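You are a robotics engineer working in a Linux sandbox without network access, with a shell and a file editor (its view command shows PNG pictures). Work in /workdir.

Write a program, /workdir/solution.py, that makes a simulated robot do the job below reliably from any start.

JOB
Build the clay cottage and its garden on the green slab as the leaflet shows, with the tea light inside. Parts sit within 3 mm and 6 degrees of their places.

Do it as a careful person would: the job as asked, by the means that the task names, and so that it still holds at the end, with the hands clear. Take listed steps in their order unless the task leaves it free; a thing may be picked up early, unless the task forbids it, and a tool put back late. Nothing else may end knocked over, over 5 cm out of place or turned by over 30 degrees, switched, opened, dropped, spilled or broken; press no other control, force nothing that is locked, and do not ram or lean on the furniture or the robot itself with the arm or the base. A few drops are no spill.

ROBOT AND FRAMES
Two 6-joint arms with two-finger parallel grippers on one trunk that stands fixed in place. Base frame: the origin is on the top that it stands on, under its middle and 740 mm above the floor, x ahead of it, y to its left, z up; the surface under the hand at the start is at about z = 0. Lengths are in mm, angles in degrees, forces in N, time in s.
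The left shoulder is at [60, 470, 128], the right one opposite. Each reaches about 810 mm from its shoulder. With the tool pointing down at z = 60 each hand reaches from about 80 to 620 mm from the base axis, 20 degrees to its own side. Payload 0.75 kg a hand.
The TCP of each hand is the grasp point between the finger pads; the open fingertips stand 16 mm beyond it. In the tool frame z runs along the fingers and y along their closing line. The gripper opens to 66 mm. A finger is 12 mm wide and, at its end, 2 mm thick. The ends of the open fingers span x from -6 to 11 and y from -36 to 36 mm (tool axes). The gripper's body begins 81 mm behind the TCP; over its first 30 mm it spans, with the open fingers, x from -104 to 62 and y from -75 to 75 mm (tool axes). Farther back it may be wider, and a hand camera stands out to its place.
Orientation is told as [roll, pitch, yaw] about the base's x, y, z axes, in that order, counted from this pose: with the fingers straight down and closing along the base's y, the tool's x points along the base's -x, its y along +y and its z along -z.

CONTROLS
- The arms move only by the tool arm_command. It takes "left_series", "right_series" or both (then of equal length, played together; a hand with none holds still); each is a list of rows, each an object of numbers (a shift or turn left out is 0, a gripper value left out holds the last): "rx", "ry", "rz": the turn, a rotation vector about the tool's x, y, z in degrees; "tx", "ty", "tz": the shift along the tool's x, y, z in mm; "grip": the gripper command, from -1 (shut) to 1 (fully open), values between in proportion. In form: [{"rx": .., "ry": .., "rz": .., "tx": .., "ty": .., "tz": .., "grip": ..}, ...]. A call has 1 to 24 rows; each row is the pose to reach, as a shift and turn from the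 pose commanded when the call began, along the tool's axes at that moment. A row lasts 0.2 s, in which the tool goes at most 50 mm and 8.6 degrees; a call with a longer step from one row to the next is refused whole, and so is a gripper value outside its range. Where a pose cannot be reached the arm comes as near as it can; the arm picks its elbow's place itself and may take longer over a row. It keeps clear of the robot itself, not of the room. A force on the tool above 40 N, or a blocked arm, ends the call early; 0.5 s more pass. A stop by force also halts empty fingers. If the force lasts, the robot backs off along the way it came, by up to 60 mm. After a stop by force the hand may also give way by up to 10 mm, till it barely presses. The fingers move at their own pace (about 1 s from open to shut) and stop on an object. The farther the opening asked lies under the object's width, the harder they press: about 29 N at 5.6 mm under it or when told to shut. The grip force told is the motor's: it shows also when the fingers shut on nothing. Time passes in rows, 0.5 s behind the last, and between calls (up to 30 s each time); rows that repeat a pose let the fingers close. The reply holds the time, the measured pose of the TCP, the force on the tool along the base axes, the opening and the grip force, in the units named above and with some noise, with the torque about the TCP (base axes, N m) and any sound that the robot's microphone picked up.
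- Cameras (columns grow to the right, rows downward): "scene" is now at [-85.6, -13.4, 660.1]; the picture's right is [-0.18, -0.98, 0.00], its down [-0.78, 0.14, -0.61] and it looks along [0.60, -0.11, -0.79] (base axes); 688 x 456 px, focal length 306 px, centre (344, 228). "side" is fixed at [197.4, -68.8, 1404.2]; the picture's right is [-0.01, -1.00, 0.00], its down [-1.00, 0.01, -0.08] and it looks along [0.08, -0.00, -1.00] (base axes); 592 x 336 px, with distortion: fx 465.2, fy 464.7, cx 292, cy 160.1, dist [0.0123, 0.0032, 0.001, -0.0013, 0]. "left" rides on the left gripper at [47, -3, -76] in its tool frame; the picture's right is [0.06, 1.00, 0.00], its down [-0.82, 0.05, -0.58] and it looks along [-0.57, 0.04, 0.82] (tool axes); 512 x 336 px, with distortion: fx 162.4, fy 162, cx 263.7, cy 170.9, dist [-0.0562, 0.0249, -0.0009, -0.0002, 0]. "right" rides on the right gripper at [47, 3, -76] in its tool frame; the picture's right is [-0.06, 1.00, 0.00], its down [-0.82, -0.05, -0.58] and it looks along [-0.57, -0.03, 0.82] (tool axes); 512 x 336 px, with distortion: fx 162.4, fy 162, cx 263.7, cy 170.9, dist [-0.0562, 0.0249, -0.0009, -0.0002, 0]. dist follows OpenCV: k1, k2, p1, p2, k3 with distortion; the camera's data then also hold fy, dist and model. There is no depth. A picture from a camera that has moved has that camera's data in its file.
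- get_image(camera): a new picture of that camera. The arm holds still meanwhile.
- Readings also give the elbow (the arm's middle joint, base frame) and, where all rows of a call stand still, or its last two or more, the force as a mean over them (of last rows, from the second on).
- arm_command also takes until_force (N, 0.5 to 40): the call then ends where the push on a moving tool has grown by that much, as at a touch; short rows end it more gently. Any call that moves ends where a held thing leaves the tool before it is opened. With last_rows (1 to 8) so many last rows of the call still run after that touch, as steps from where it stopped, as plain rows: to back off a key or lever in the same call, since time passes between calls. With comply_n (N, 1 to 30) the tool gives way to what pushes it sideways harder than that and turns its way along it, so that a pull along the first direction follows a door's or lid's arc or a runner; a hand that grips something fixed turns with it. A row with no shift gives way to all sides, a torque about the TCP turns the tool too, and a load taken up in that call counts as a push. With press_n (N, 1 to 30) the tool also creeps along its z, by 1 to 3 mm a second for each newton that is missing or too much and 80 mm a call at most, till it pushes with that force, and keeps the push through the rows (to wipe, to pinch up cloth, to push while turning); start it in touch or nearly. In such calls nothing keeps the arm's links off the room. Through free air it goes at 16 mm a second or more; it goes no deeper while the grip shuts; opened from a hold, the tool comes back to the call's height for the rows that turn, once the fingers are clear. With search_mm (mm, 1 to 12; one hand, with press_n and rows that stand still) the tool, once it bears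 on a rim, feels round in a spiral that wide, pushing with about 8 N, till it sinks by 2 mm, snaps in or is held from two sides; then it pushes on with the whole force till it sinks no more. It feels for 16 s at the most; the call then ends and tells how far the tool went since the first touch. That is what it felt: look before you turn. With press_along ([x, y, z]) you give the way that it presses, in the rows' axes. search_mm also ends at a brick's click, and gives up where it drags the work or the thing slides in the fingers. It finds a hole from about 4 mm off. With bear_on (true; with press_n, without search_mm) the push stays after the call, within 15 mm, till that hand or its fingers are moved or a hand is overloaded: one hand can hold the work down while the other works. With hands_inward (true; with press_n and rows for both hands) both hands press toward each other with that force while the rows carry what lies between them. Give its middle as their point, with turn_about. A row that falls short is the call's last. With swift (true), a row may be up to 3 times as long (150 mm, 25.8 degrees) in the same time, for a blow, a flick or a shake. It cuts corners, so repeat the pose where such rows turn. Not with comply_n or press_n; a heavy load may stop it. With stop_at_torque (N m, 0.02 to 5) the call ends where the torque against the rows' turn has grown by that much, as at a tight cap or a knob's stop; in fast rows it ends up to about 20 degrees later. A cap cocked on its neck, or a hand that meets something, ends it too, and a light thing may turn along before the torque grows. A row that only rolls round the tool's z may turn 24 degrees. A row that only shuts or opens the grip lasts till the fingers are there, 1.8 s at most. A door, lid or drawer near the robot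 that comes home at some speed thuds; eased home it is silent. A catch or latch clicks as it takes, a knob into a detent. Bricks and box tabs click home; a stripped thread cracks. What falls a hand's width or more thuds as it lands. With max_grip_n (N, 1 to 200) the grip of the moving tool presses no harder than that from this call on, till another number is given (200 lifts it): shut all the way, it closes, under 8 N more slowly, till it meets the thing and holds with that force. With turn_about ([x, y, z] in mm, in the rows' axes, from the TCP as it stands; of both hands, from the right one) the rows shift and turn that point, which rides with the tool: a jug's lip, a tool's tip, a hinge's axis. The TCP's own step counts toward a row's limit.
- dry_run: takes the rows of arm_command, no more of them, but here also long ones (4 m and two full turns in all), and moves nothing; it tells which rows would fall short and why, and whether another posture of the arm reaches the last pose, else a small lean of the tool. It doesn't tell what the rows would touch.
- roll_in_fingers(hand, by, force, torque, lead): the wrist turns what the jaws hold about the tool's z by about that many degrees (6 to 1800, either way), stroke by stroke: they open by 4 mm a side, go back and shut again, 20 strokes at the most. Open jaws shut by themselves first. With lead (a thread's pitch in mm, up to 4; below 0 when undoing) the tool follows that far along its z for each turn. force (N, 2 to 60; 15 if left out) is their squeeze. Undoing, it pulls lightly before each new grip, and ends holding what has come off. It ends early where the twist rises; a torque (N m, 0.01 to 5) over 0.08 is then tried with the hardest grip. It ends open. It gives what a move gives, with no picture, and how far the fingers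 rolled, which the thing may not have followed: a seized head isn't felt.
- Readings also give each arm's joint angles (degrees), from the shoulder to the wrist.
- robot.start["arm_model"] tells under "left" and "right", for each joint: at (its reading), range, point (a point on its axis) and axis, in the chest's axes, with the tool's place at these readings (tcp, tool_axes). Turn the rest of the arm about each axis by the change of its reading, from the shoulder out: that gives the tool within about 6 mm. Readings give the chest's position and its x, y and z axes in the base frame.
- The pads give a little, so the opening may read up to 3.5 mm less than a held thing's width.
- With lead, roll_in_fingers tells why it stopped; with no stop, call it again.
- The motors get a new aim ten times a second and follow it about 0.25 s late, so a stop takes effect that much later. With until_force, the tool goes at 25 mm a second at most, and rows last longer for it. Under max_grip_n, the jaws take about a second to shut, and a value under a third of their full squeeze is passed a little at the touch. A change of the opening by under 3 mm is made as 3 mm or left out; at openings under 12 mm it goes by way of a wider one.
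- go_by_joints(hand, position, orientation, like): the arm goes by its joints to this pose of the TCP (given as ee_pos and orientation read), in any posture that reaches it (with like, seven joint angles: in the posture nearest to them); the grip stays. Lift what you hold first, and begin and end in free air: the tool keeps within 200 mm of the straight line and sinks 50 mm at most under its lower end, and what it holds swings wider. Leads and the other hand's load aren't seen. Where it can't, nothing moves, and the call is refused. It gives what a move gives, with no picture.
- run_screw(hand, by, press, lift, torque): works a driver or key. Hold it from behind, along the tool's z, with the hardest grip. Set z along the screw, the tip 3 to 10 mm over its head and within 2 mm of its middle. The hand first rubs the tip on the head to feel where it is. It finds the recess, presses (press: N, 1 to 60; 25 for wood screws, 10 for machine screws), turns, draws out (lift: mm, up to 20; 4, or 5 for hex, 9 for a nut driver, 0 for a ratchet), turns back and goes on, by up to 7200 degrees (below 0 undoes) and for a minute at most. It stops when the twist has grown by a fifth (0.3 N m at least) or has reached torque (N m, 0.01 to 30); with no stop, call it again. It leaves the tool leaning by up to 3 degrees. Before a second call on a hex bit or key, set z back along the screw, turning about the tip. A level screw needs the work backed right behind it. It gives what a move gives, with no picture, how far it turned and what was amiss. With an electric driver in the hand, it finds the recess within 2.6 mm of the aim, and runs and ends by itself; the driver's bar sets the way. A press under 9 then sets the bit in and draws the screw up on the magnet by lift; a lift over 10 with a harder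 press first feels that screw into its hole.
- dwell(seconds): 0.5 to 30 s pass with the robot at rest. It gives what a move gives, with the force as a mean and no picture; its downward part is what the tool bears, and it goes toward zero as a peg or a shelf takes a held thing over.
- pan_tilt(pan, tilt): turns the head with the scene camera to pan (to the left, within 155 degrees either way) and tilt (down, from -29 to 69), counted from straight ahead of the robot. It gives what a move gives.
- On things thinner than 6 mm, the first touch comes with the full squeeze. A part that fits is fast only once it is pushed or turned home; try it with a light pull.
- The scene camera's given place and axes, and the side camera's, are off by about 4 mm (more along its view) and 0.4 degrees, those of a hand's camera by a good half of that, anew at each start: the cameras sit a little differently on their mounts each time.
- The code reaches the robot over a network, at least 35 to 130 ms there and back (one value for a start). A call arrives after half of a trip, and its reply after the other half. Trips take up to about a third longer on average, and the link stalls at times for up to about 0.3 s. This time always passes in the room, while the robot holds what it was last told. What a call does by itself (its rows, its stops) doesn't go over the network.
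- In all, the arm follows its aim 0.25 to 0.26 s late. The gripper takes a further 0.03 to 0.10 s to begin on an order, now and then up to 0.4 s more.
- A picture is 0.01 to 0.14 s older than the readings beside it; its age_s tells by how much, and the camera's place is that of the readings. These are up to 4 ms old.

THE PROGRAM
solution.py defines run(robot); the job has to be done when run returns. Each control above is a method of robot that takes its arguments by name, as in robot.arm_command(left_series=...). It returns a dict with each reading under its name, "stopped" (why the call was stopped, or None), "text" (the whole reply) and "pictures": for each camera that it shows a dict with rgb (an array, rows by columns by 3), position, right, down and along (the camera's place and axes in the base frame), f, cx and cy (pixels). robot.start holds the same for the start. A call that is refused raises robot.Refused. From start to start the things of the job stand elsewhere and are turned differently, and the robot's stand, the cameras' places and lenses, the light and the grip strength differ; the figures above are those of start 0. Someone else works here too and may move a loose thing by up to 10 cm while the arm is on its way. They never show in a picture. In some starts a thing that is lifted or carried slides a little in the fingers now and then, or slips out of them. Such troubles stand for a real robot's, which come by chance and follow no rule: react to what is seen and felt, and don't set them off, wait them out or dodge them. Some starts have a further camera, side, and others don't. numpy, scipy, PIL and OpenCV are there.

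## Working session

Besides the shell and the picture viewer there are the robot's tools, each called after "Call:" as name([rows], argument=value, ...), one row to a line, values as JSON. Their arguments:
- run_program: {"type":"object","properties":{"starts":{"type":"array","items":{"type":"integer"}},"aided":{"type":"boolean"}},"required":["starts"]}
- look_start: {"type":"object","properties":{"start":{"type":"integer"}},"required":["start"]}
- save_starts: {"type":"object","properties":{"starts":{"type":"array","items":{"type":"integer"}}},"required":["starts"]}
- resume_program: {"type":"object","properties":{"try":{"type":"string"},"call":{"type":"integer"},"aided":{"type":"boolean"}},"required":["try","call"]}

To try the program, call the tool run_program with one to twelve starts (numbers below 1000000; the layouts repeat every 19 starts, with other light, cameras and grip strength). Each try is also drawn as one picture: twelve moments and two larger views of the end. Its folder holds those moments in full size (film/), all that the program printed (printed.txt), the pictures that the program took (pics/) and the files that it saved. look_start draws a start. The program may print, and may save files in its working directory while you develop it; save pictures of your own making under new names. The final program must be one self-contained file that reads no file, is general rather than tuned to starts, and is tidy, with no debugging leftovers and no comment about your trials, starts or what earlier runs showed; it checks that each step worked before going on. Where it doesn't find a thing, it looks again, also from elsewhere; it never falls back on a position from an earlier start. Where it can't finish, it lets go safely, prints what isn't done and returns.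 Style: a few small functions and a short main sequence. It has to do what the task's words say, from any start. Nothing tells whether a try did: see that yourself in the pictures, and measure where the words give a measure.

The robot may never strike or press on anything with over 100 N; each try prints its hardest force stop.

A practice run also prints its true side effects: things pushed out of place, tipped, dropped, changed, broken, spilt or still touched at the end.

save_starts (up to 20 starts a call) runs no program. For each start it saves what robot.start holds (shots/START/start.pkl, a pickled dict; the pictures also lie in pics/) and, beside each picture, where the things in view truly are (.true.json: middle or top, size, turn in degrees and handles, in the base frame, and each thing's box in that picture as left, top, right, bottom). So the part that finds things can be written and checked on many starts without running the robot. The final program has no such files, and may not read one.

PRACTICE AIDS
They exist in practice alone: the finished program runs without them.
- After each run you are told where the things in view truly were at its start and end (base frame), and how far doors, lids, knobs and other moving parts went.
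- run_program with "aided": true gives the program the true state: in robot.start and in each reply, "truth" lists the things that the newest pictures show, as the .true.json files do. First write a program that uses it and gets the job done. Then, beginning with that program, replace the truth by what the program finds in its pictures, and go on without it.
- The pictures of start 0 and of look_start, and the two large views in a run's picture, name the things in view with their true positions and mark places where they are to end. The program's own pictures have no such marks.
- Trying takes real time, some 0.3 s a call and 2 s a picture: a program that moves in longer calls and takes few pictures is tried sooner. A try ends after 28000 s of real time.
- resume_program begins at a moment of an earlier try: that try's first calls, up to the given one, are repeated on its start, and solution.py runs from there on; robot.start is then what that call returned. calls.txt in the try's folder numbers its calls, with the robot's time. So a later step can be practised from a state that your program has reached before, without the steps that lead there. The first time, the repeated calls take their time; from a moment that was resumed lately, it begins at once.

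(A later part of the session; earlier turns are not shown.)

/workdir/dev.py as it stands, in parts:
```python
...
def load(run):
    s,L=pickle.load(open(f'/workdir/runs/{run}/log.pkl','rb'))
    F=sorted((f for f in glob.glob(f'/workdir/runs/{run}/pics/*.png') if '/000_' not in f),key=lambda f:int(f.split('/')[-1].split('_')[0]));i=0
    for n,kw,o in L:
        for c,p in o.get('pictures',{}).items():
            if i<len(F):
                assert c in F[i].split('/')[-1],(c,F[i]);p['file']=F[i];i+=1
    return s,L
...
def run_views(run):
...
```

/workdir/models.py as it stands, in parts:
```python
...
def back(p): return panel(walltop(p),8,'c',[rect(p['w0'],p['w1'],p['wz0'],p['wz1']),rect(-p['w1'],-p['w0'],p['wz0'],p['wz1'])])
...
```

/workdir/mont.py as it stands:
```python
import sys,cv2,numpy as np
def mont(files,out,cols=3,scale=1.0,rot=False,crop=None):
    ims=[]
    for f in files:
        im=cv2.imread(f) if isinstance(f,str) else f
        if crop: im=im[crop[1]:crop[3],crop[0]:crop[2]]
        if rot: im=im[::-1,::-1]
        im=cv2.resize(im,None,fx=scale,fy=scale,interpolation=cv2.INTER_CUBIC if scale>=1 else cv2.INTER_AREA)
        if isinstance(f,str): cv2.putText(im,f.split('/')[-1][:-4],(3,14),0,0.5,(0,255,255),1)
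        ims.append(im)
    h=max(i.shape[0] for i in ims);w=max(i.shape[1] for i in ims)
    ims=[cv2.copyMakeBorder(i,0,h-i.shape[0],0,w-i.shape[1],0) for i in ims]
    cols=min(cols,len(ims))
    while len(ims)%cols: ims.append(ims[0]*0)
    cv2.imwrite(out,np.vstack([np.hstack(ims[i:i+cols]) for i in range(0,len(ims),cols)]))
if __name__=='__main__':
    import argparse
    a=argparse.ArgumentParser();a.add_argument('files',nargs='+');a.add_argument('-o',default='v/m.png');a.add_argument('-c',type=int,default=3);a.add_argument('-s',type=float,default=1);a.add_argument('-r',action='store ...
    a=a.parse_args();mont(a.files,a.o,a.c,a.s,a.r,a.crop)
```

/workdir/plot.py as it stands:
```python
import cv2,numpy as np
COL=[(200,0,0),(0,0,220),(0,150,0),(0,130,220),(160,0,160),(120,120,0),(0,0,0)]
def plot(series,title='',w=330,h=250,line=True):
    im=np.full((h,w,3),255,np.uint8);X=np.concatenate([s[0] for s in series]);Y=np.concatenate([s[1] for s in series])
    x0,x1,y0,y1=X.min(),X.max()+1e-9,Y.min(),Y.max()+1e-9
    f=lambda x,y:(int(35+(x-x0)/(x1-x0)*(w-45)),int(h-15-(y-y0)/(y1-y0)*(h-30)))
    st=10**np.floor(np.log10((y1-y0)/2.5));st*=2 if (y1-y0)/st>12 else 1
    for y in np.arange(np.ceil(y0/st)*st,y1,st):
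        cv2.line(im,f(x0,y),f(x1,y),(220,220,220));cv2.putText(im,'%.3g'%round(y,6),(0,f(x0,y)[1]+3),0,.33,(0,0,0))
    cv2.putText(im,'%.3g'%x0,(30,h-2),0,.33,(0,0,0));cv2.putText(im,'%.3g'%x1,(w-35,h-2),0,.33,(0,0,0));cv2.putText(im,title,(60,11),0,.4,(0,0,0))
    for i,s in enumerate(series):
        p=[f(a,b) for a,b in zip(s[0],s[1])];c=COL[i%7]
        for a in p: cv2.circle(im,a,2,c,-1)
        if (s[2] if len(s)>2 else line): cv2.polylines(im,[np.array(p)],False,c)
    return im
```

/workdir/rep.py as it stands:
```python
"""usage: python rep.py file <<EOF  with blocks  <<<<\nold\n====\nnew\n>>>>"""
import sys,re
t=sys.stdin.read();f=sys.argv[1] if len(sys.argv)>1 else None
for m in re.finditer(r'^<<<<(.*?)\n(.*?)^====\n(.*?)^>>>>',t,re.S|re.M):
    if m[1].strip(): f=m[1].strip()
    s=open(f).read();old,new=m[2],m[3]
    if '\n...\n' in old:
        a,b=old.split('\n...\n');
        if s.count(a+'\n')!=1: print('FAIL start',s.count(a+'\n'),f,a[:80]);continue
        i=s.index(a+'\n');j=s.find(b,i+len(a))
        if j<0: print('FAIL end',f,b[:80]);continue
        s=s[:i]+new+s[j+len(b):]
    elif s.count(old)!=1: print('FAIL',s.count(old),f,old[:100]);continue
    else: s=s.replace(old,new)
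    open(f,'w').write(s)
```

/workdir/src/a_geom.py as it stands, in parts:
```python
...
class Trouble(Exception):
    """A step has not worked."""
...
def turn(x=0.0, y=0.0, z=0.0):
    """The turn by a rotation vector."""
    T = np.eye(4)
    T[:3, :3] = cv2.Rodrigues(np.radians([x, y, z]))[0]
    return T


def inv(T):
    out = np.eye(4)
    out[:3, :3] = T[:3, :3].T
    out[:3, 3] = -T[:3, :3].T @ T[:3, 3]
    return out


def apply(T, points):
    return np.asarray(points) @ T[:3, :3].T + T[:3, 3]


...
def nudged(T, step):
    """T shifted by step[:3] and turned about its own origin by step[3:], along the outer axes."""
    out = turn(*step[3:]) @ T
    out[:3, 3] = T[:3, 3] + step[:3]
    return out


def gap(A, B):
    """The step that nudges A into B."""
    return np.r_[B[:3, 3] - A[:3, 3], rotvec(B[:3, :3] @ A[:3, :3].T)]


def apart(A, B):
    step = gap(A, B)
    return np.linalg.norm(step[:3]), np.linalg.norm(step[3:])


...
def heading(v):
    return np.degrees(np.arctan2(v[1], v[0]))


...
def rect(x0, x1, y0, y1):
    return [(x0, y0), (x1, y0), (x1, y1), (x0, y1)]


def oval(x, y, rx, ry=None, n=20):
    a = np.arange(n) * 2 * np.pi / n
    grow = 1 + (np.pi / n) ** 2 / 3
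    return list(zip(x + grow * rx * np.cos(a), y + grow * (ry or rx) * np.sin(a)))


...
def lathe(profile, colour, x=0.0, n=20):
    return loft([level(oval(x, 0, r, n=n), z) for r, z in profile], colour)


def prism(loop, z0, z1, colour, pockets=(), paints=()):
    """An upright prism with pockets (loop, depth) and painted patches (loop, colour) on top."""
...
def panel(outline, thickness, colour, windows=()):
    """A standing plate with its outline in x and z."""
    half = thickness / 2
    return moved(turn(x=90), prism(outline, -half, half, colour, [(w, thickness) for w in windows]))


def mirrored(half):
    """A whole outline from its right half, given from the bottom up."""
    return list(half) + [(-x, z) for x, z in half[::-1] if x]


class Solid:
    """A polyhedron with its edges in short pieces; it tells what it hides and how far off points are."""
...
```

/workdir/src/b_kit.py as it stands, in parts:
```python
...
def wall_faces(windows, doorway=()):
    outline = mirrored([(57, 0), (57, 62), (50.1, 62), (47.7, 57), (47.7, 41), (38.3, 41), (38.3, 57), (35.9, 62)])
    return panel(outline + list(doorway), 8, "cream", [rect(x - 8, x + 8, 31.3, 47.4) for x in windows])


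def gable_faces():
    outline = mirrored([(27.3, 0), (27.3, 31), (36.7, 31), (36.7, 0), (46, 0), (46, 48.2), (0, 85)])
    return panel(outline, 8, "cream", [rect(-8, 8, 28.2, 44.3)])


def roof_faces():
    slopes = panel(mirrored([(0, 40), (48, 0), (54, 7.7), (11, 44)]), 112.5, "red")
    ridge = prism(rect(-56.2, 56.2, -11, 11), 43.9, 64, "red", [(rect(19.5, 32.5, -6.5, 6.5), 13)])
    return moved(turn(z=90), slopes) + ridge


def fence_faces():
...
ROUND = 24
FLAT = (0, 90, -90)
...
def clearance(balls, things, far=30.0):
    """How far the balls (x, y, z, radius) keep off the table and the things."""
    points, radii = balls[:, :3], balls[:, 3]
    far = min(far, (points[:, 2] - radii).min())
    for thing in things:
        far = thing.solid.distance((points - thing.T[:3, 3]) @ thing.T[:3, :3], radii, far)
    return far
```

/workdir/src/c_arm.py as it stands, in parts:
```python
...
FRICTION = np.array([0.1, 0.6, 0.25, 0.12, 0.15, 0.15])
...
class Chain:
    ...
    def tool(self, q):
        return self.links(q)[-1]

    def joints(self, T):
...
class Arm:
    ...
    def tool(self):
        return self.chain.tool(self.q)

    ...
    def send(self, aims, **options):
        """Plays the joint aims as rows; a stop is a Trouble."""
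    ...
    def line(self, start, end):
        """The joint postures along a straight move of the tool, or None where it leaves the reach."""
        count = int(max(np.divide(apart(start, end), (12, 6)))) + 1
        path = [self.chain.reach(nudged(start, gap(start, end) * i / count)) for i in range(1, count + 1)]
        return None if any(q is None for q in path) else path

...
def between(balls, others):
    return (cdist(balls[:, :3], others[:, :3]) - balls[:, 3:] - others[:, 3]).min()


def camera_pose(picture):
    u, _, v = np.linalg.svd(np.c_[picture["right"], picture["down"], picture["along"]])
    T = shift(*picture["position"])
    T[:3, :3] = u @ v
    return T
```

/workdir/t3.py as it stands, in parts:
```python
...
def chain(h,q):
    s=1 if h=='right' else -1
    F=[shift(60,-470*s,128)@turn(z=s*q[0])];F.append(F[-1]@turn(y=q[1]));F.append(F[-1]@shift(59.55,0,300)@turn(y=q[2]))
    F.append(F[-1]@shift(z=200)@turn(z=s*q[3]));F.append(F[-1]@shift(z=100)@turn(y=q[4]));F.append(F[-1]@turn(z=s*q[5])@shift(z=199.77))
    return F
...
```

View /workdir/v/m.png

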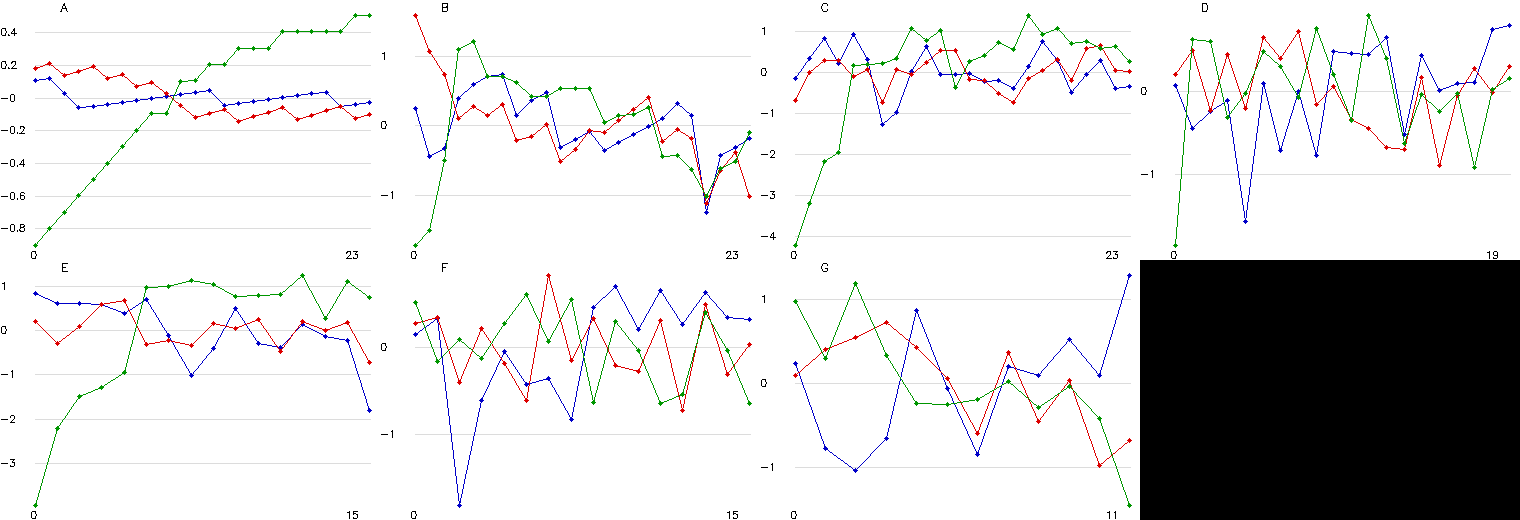

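```bash
cd /workdir && python - <<'E'
from dev import *
A,V=run_views('008_start4')
print(V[1].pic['position'],V[1].pic['right'],V[1].pic.get('age_s'))
for v in V[1:12]:
    a=A[v.cam];print(gap(a.nominal.tool(v.q)@a.mount,camera_pose(v.pic)))
s,L=load('008_start4');print([list(o.keys()) for n,kw,o in L if n=='get_image'][0]);print(L[12][2])
print([(j['range']) for j in s['arm_model']['left']['joints']] if 'joints' in s['arm_model']['left'] else s['arm_model']['left'])
E
```

```text
[198.8 292.  177.6] [ 0.29  0.96 -0.04] 0.046
[ 0.42 -0.26  0.42  0.01 -0.08  0.04]
[ 0.07  0.21  0.57  0.02 -0.02  0.09]
[-0.59  0.54 -0.09 -0.09 -0.06 -0.06]
[-0.09  0.43 -0.12 -0.12  0.   -0.03]
[-0.35  0.4  -0.02 -0.03 -0.07  0.05]
[-1.06 -0.05  0.53 -0.09 -0.1   0.01]
[-0.6   0.23 -0.22 -0.08 -0.04 -0.04]
[-0.58  0.3  -0.17 -0.08 -0.06  0.02]
[-0.12  0.52  0.15 -0.03 -0.06  0.02]
[-0.43  0.32 -0.27 -0.04 -0.13 -0.02]
[-1.07 -0.56 -1.02 -0.09 -0.1   0.04]
['stopped', 'taken', 'truth', 'text', 'pictures']
{'stopped': None, 't': 20.9, 'left_ee_pos': [322.0, 83.4, 138.6], 'left_orientation': [-16.4, 30.2, 91.7], 'left_contact_force': [3.1, -3.9, 0.1], 'left_ft_torque': [0.13, 0.05, -0.02], 'left_gripper_width': 66.0, 'left_gripper_force': 0.1, 'left_joint angles': [55.2, 4.0, 0.0, 109.4, 3.0, 32.7, 149.2], 'left_elbow': [106.2, 404.1, 423.0], 'right_ee_pos': [345.6, -445.2, 257.2], 'right_orientation': [0.2, -9.5, 4.8], 'right_contact_force': [-0.1, -0.9, 1.1], 'right_ft_torque': [0.04, -0.01, 0.02], 'right_gripper_width': 66.0, 'right_gripper_force': 0.0, 'right_joint angles': [4.8, -19.8, 0.0, 105.2, 0.2, 85.1, 0.0], 'right_elbow': [14.9, -474.2, 431.2], "left joints allow a turn about the tool's z of": [320.0, -20.0], 'chest position': [-0.1, -0.1, 127.9], 'chest axes': [[1.0, 0.0, 0.0],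 [0.0, 1.0, 0.0], [0.0, 0.0, 1.0]], 'head pan, tilt': [-8.0, 57.0], 'truth': [{'name': 'green clay garden slab', 'centre': [385.0, 11.0, 19.0], 'size': [225.0, 165.0, 20.0], 'yaw': 100.0, 'tilt': 0, 'foot_top_z': [9.0, 29.0]}, {'name': 'battery tea light', 'centre': [116.0, -192.0, 17.0], 'size': [38.0, 38.0, 34.0], 'yaw': -58.0, 'tilt': 0, 'foot_top_z': [0.0, 34.0]}, {'name': 'cottage back wall', 'centre': [476.0, 230.0, 46.0], 'size': [114.0, 8.0, 62.0], 'yaw': -90.0, 'tilt': 0, 'foot_top_z': [15.0, 77.0]}, {'name': 'cottage doorway wall', 'centre': [421.0, 230.0, 46.0], 'size': [114.0, 8.0, 62.0], 'yaw': -90.0, 'tilt': 0, 'foot_top_z': [15.0, 77.0]}, {'name': 'blue clay door', 'centre': [256.0, 230.0, 42.0], 'size': [24.0, 8.0, 54.0], 'yaw': -90.0, 'tilt': 0, 'foot_top_z': [15.0, 70.0]}, {'name': 'cottage gable wall', 'centre': [366.0, 230.0, 57.0], 'size': [92.0, 8.0, 85.0], 'yaw': -90.0, 'tilt': 0, 'foot_top_z': [15.0, 100.0]}, {'name': 'cottage gable wall', 'centre': [311.0, 230.0, 57.0], 'size': [92.0, 8.0, 85.0], 'yaw': -90.0, 'tilt': 0, 'foot_top_z': [15.0, 100.0]}, {'name': 'red clay roof', 'centre': [456.0, -210.0, 41.0], 'size': [113.0, 108.0, 64.0], 'yaw': -90.0, 'tilt': 0, 'foot_top_z': [9.0, 73.0]}, {'name': 'square clay chimney', 'centre': [555.0, -301.0, 16.0], 'size': [20.0, 20.0, 32.0], 'yaw': 64.0, 'tilt': 0, 'foot_top_z': [0.0, 32.0]}, {'name': 'clay tree trunk', 'centre': [446.0, -385.0, 44.0], 'size': [14.0, 14.0, 62.0], 'yaw': -90.0, 'tilt': 0, 'foot_top_z': [13.0, 75.0]}, {'name': 'clay tree crown', 'centre': [341.0, -200.0, 30.0], 'size': [46.0, 46.0, 42.0], 'yaw': -90.0, 'tilt': 0, 'foot_top_z': [9.0, 51.0]}, {'name': 'white clay fence', 'centre': [381.0, -355.0, 36.0], 'size': [64.0, 8.0, 42.0], 'yaw': -90.0, 'tilt': 0, 'foot_top_z': [15.0, 57.0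]}, {'name': 'red clay toadstool', 'centre': [171.0, -326.0, 18.0], 'size': [23.0, 23.0, 37.0], 'yaw': 80.0, 'tilt': 0, 'foot_top_z': [0.0, 37.0]}, {'name': 'red clay toadstool', 'centre': [195.0, -441.0, 18.0], 'size': [23.0, 23.0, 37.0], 'yaw': -145.0, 'tilt': 0, 'foot_top_z': [0.0, 37.0]}, {'name': 'red clay toadstool', 'centre': [199.0, -392.0, 18.0], 'size': [23.0, 23.0, 37.0], 'yaw': -147.0, 'tilt': 0, 'foot_top_z': [0.0, 37.0]}, {'name': 'cottage ware board', 'centre': [371.0, 0.0, 5.0], 'size': [880.0, 330.0, 9.0], 'yaw': -90.0, 'tilt': 0, 'foot_top_z': [0.0, 9.0]}], 'text': '', 'pictures': {}}
{'at': [61.4, 24.73, 0.0, 46.82, 0.08, 109.46, 61.08], 'range': [[-175.0, 175.0], [-104.0, 70.0], [0.0, 0.0], [2.0, 178.0], [-175.0, 175.0], [-105.0, 126.0], [-175.0, 175.0]], 'point': [[60.0, 470.0, -48.0], [60.0, 470.0, 0.0], [60.0, 470.0, 0.0], [146.0, 312.3, 247.6], [236.8, 145.8, 310.9], [282.2, 62.5, 342.6], [281.2, 64.0, 237.8]], 'axis': [[0.0, 0.0, -1.0], [0.878, 0.4787, 0.0], [0.0, 0.0, 0.0], [0.878, 0.4787, 0.0], [-0.4541, 0.8328, -0.3165], [0.8782, 0.4784, -0.0013], [0.0095, -0.0149, 0.9998]], 'slides': [False, False, False, False, False, False, False], 'tcp': [280.4, 65.5, 142.9], 'tool_axes': [[-0.9999, 0.0051, 0.0088], [0.0052, 0.9999, 0.0148], [-0.0087, 0.0148, -0.9999]]}
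```

```bash
cd /workdir && cat runs/008_start4/pics/011_left.json; echo; python rep.py <<'E'
<<<< src/b_kit.py
class Kind:
...
        self.height, self.width = pinch
====
class Kind:
    """A sort of thing: its shape, how many turns about z leave it the same, and the tilts in which it may rest."""

    def __init__(self, name, faces, symmetry=1, tilts=(0,)):
        self.name, self.faces, self.solid, self.tilts = name, faces, Solid(faces), tilts
        self.turns = [turn(z=360 * i / symmetry) for i in range(symmetry)]
        self.round = symmetry == ROUND
>>>>
<<<<
DOOR = Kind("door", panel(mirrored([(12, 0), (12, 50), (9, 54.5)]), 8, "blue"), 2, FLAT, (43, 8))
...
RACK_LOAD = [BACK, FRONT, GABLE, GABLE, DOOR]
====
DOOR = Kind("door", panel(mirrored([(12, 0), (12, 50), (9, 54.5)]), 8, "blue"), 2, FLAT)
LIGHT = Kind("tea light", lathe([(19, 0), (19, 17), (18, 18)], "white", n=28)
             + lathe([(2.7, 17.5), (4.3, 23.6), (1, 34)], "flame", n=10), ROUND, (0, 24, 90, 139))
FRONT = Kind("doorway wall", wall_faces([19], [(-27.3, 0), (-27.3, 51.4), (-0.7, 51.4), (-0.7, 0)]), 1, FLAT)
BACK = Kind("back wall", wall_faces([-18, 18]), 2, FLAT)
GABLE = Kind("gable", gable_faces(), 2, FLAT)
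ROOF = Kind("roof", roof_faces(), 1, (0, 127, -127))
CHIMNEY = Kind("chimney", prism(rect(-6, 6, -6, 6), 0, 13.5, "brown")
               + prism(rect(-10, 10, -10, 10), 13, 32, "brown", [(oval(0, 0, 4.5, n=12), 8)]), 4, (0, 90, 180))
TRUNK = Kind("trunk", lathe([(7, 0), (7, 48), (4, 48.01), (4, 59), (2.8, 62)], "brown", n=16), ROUND, (0, 90))
CROWN = Kind("crown", lathe([(16.5, 0), (21.8, 7), (23.2, 17.4), (22.5, 26.5), (18.3, 35), (9.5, 42)], "leaf", n=24),
             ROUND, (0, 90, 180))
FENCE = Kind("fence", fence_faces(), 2, FLAT)
TOADSTOOL = Kind("toadstool", lathe([(10.4, 22.3), (12, 26.9), (10.6, 32.9), (7.1, 36.2), (3, 37)], "red")
                 + lathe([(2.25, 0), (4, 2.4), (4, 23)], "white", n=12), ROUND, (0, 71, 100, 135, 180))
RACK_LOAD = [BACK, FRONT, GABLE, GABLE, DOOR]
>>>>
<<<<
    @property
    def middle(self):
        return apply(self.T, self.solid.middle)
====
    @property
    def middle(self):
        return apply(self.T, self.solid.middle)

    def twin(self, T):
        """The pose nearest to its own in which the thing looks just as it would in the pose T."""
        if self.kind.round:
            M = inv(T) @ self.T
            return T @ turn(z=heading((M[0, 0] + M[1, 1], M[1, 0] - M[0, 1])))
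        return max((T @ S for S in self.kind.turns), key=lambda twin: (twin * self.T)[:3, :3].sum())
>>>>
<<<< src/c_arm.py
LOWEST, HIGHEST = np.array([[-30, -80, 30, -120, 12, -168], [105, 66, 160, 120, 120, 168]])
====
LOWEST, HIGHEST = np.array([[-30, -80, 30, -120, 13, -163], [105, 65, 158, 120, 117, 163]])
RESERVE = np.array([10, 3.5, 12, 30, 7, 10])
>>>>
<<<<
    def reach(self, T):
        """The joint angles for a tool pose, or None where it is out of easy reach."""
        q = self.joints(T)
        return q if (q > LOWEST).all() and (q < HIGHEST).all() else None
====
    def reach(self, T, reserve=0):
        """The joint angles for a tool pose, or None where it is out of easy reach by more than the reserve."""
        q = self.joints(T)
        return q if (q > LOWEST - reserve).all() and (q < HIGHEST + reserve).all() else None
>>>>
<<<<
        self.aim, self.sense = self.q.copy(), np.zeros(6)

    def read(self, reply):
====
        self.aim, self.target, self.sense = self.q, self.q, np.zeros(6)

    def read(self, reply):
>>>>
<<<<
    def room(self, q, things, width=None, alone=False):
...
        return room if alone else min(room, between(balls, self.other.balls(self.other.q)))
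====
    def bare_room(self, q, things, width):
        """How far the arm alone, opened to this width, would keep off the things and itself."""
        balls = self.balls(q, width)
        return min(clearance(balls, things), cdist(balls[13:14, :3], balls[:13, :3]).min() - 45)

    def room(self, q, things):
        """How far the arm, with what it holds, keeps off the things, itself and the other arm."""
        balls, room = self.balls(q), self.bare_room(q, things, self.width)
        if self.held:
            dots = np.insert(apply(self.chain.tool(q) @ self.hold, self.held.solid.dots), 3, 1, axis=1)
            balls, room = np.vstack([balls, dots]), clearance(dots, things, room)
        return min(room, between(balls, self.other.balls(self.other.q)))
>>>>
<<<<
        self.aim, self.sense = q, np.clip((q - self.q) / FRICTION, -1, 1)
====
        self.aim, self.target, self.sense = q, q, np.clip((q - self.q) / FRICTION, -1, 1)
>>>>
<<<<
                self.aim, self.sense = self.q.copy(), np.zeros(6)
...
        self.send(aims + aims[-1:], **options)
====
                self.aim, self.target, self.sense = self.q, self.q, np.zeros(6)
                raise Trouble(f"the {self.name} arm was stopped: {reply['stopped']}")

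    def play(self, postures, trust):
        """Plays a posture a row, each joint led by as much as its friction holds it back. Trust is the share
        of the last move's miss that is made good: all of it in free air, none of it in contact."""
        last = self.target + trust * (self.q - self.target)
        bias, aims = self.aim - last - self.sense * FRICTION, []
        for q in postures:
            self.sense = np.clip(self.sense + (q - last) / 0.1, -1, 1)
            aims.append(q + bias + self.sense * FRICTION)
            self.target = last = q
        self.send(aims + aims[-1:])

    def follow(self, path, pace=1.0, trust=1.0):
        """Goes through the joint postures, easing in and out."""
        starts = [self.target + trust * (self.q - self.target)] + path
        knots = np.vstack([np.linspace(a, b, 8, endpoint=False) for a, b in zip(starts, path)] + [path[-1]])
        poses = [self.nominal.tool(q) for q in knots]
        costs = [max(np.divide(apart(A, B), (30, 5.8))) + 1e-6 for A, B in zip(poses, poses[1:])]
        along = np.r_[0, np.cumsum(costs)] / pace
        count = int(np.ceil(along[-1] + 1.2))
        speeds = np.minimum(1, 0.4 * (1 + np.minimum(np.arange(count), np.arange(count)[::-1])))
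        marks = np.cumsum(speeds) / speeds.sum() * along[-1]
        self.play(np.stack([np.interp(marks, along, column) for column in knots.T], 1), trust)
>>>>
<<<<
        path = [self.chain.reach(nudged(start, gap(start, end) * i / count)) for i in range(1, count + 1)]
====
        path = [self.chain.reach(nudged(start, gap(start, end) * (i + 1) / count), RESERVE) for i in range(count)]
>>>>
<<<<
    def glide(self, T, pace=0.4, **options):
        path = self.line(self.tool, T)
        if path is None:
            raise Trouble(f"the {self.name} arm is at the end of its reach")
        self.follow(path, pace, **options)
====
    def glide(self, T, pace=0.3, trust=1.0):
        path = self.line(self.chain.tool(self.target + trust * (self.q - self.target)), T)
        if path is None:
            raise Trouble(f"the {self.name} arm is at the end of its reach")
        self.follow(path, pace, trust)

    def settle(self, T, within=1.0):
        """Closes in on a pose through free air, in ever shorter moves."""
        rest = gap(T, self.tool)
        distance = np.linalg.norm(rest[:3])
        for short in (10, 4):
            if distance > short + 3:
                self.glide(nudged(T, rest * short / distance))
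        for _ in range(5):
            self.glide(T, 0.2, 0.7)
            if apart(self.tool, T)[0] < within:
                return
>>>>
<<<< src/d_view.py
        self.mask = np.pad(np.zeros(self.size[::-1] - 6, np.uint8), 3, constant_values=1)
====
        self.frame = np.pad(np.zeros(self.size[::-1] - 6, np.uint8), 3, constant_values=1)
        self.mask, self.q, self.doubt = self.frame, None, None
>>>>
<<<<
    def mask_fingers(self, lens, width, margin):
====
    def mask_fingers(self, lens, width, margin):
        self.mask = self.frame.copy()
>>>>
E
```

```text
{"position": [198.8, 292.0, 177.6], "right": [0.292, 0.9556, -0.0387], "down": [0.2626, -0.0412, 0.964], "along": [0.9197, -0.2916, -0.263], "f": 162.4, "cx": 263.7, "cy": 170.9, "fy": 162.0, "dist": [-0.0562, 0.0249, -0.0009, -0.0002, 0], "model": "radial", "age_s": 0.046}
```

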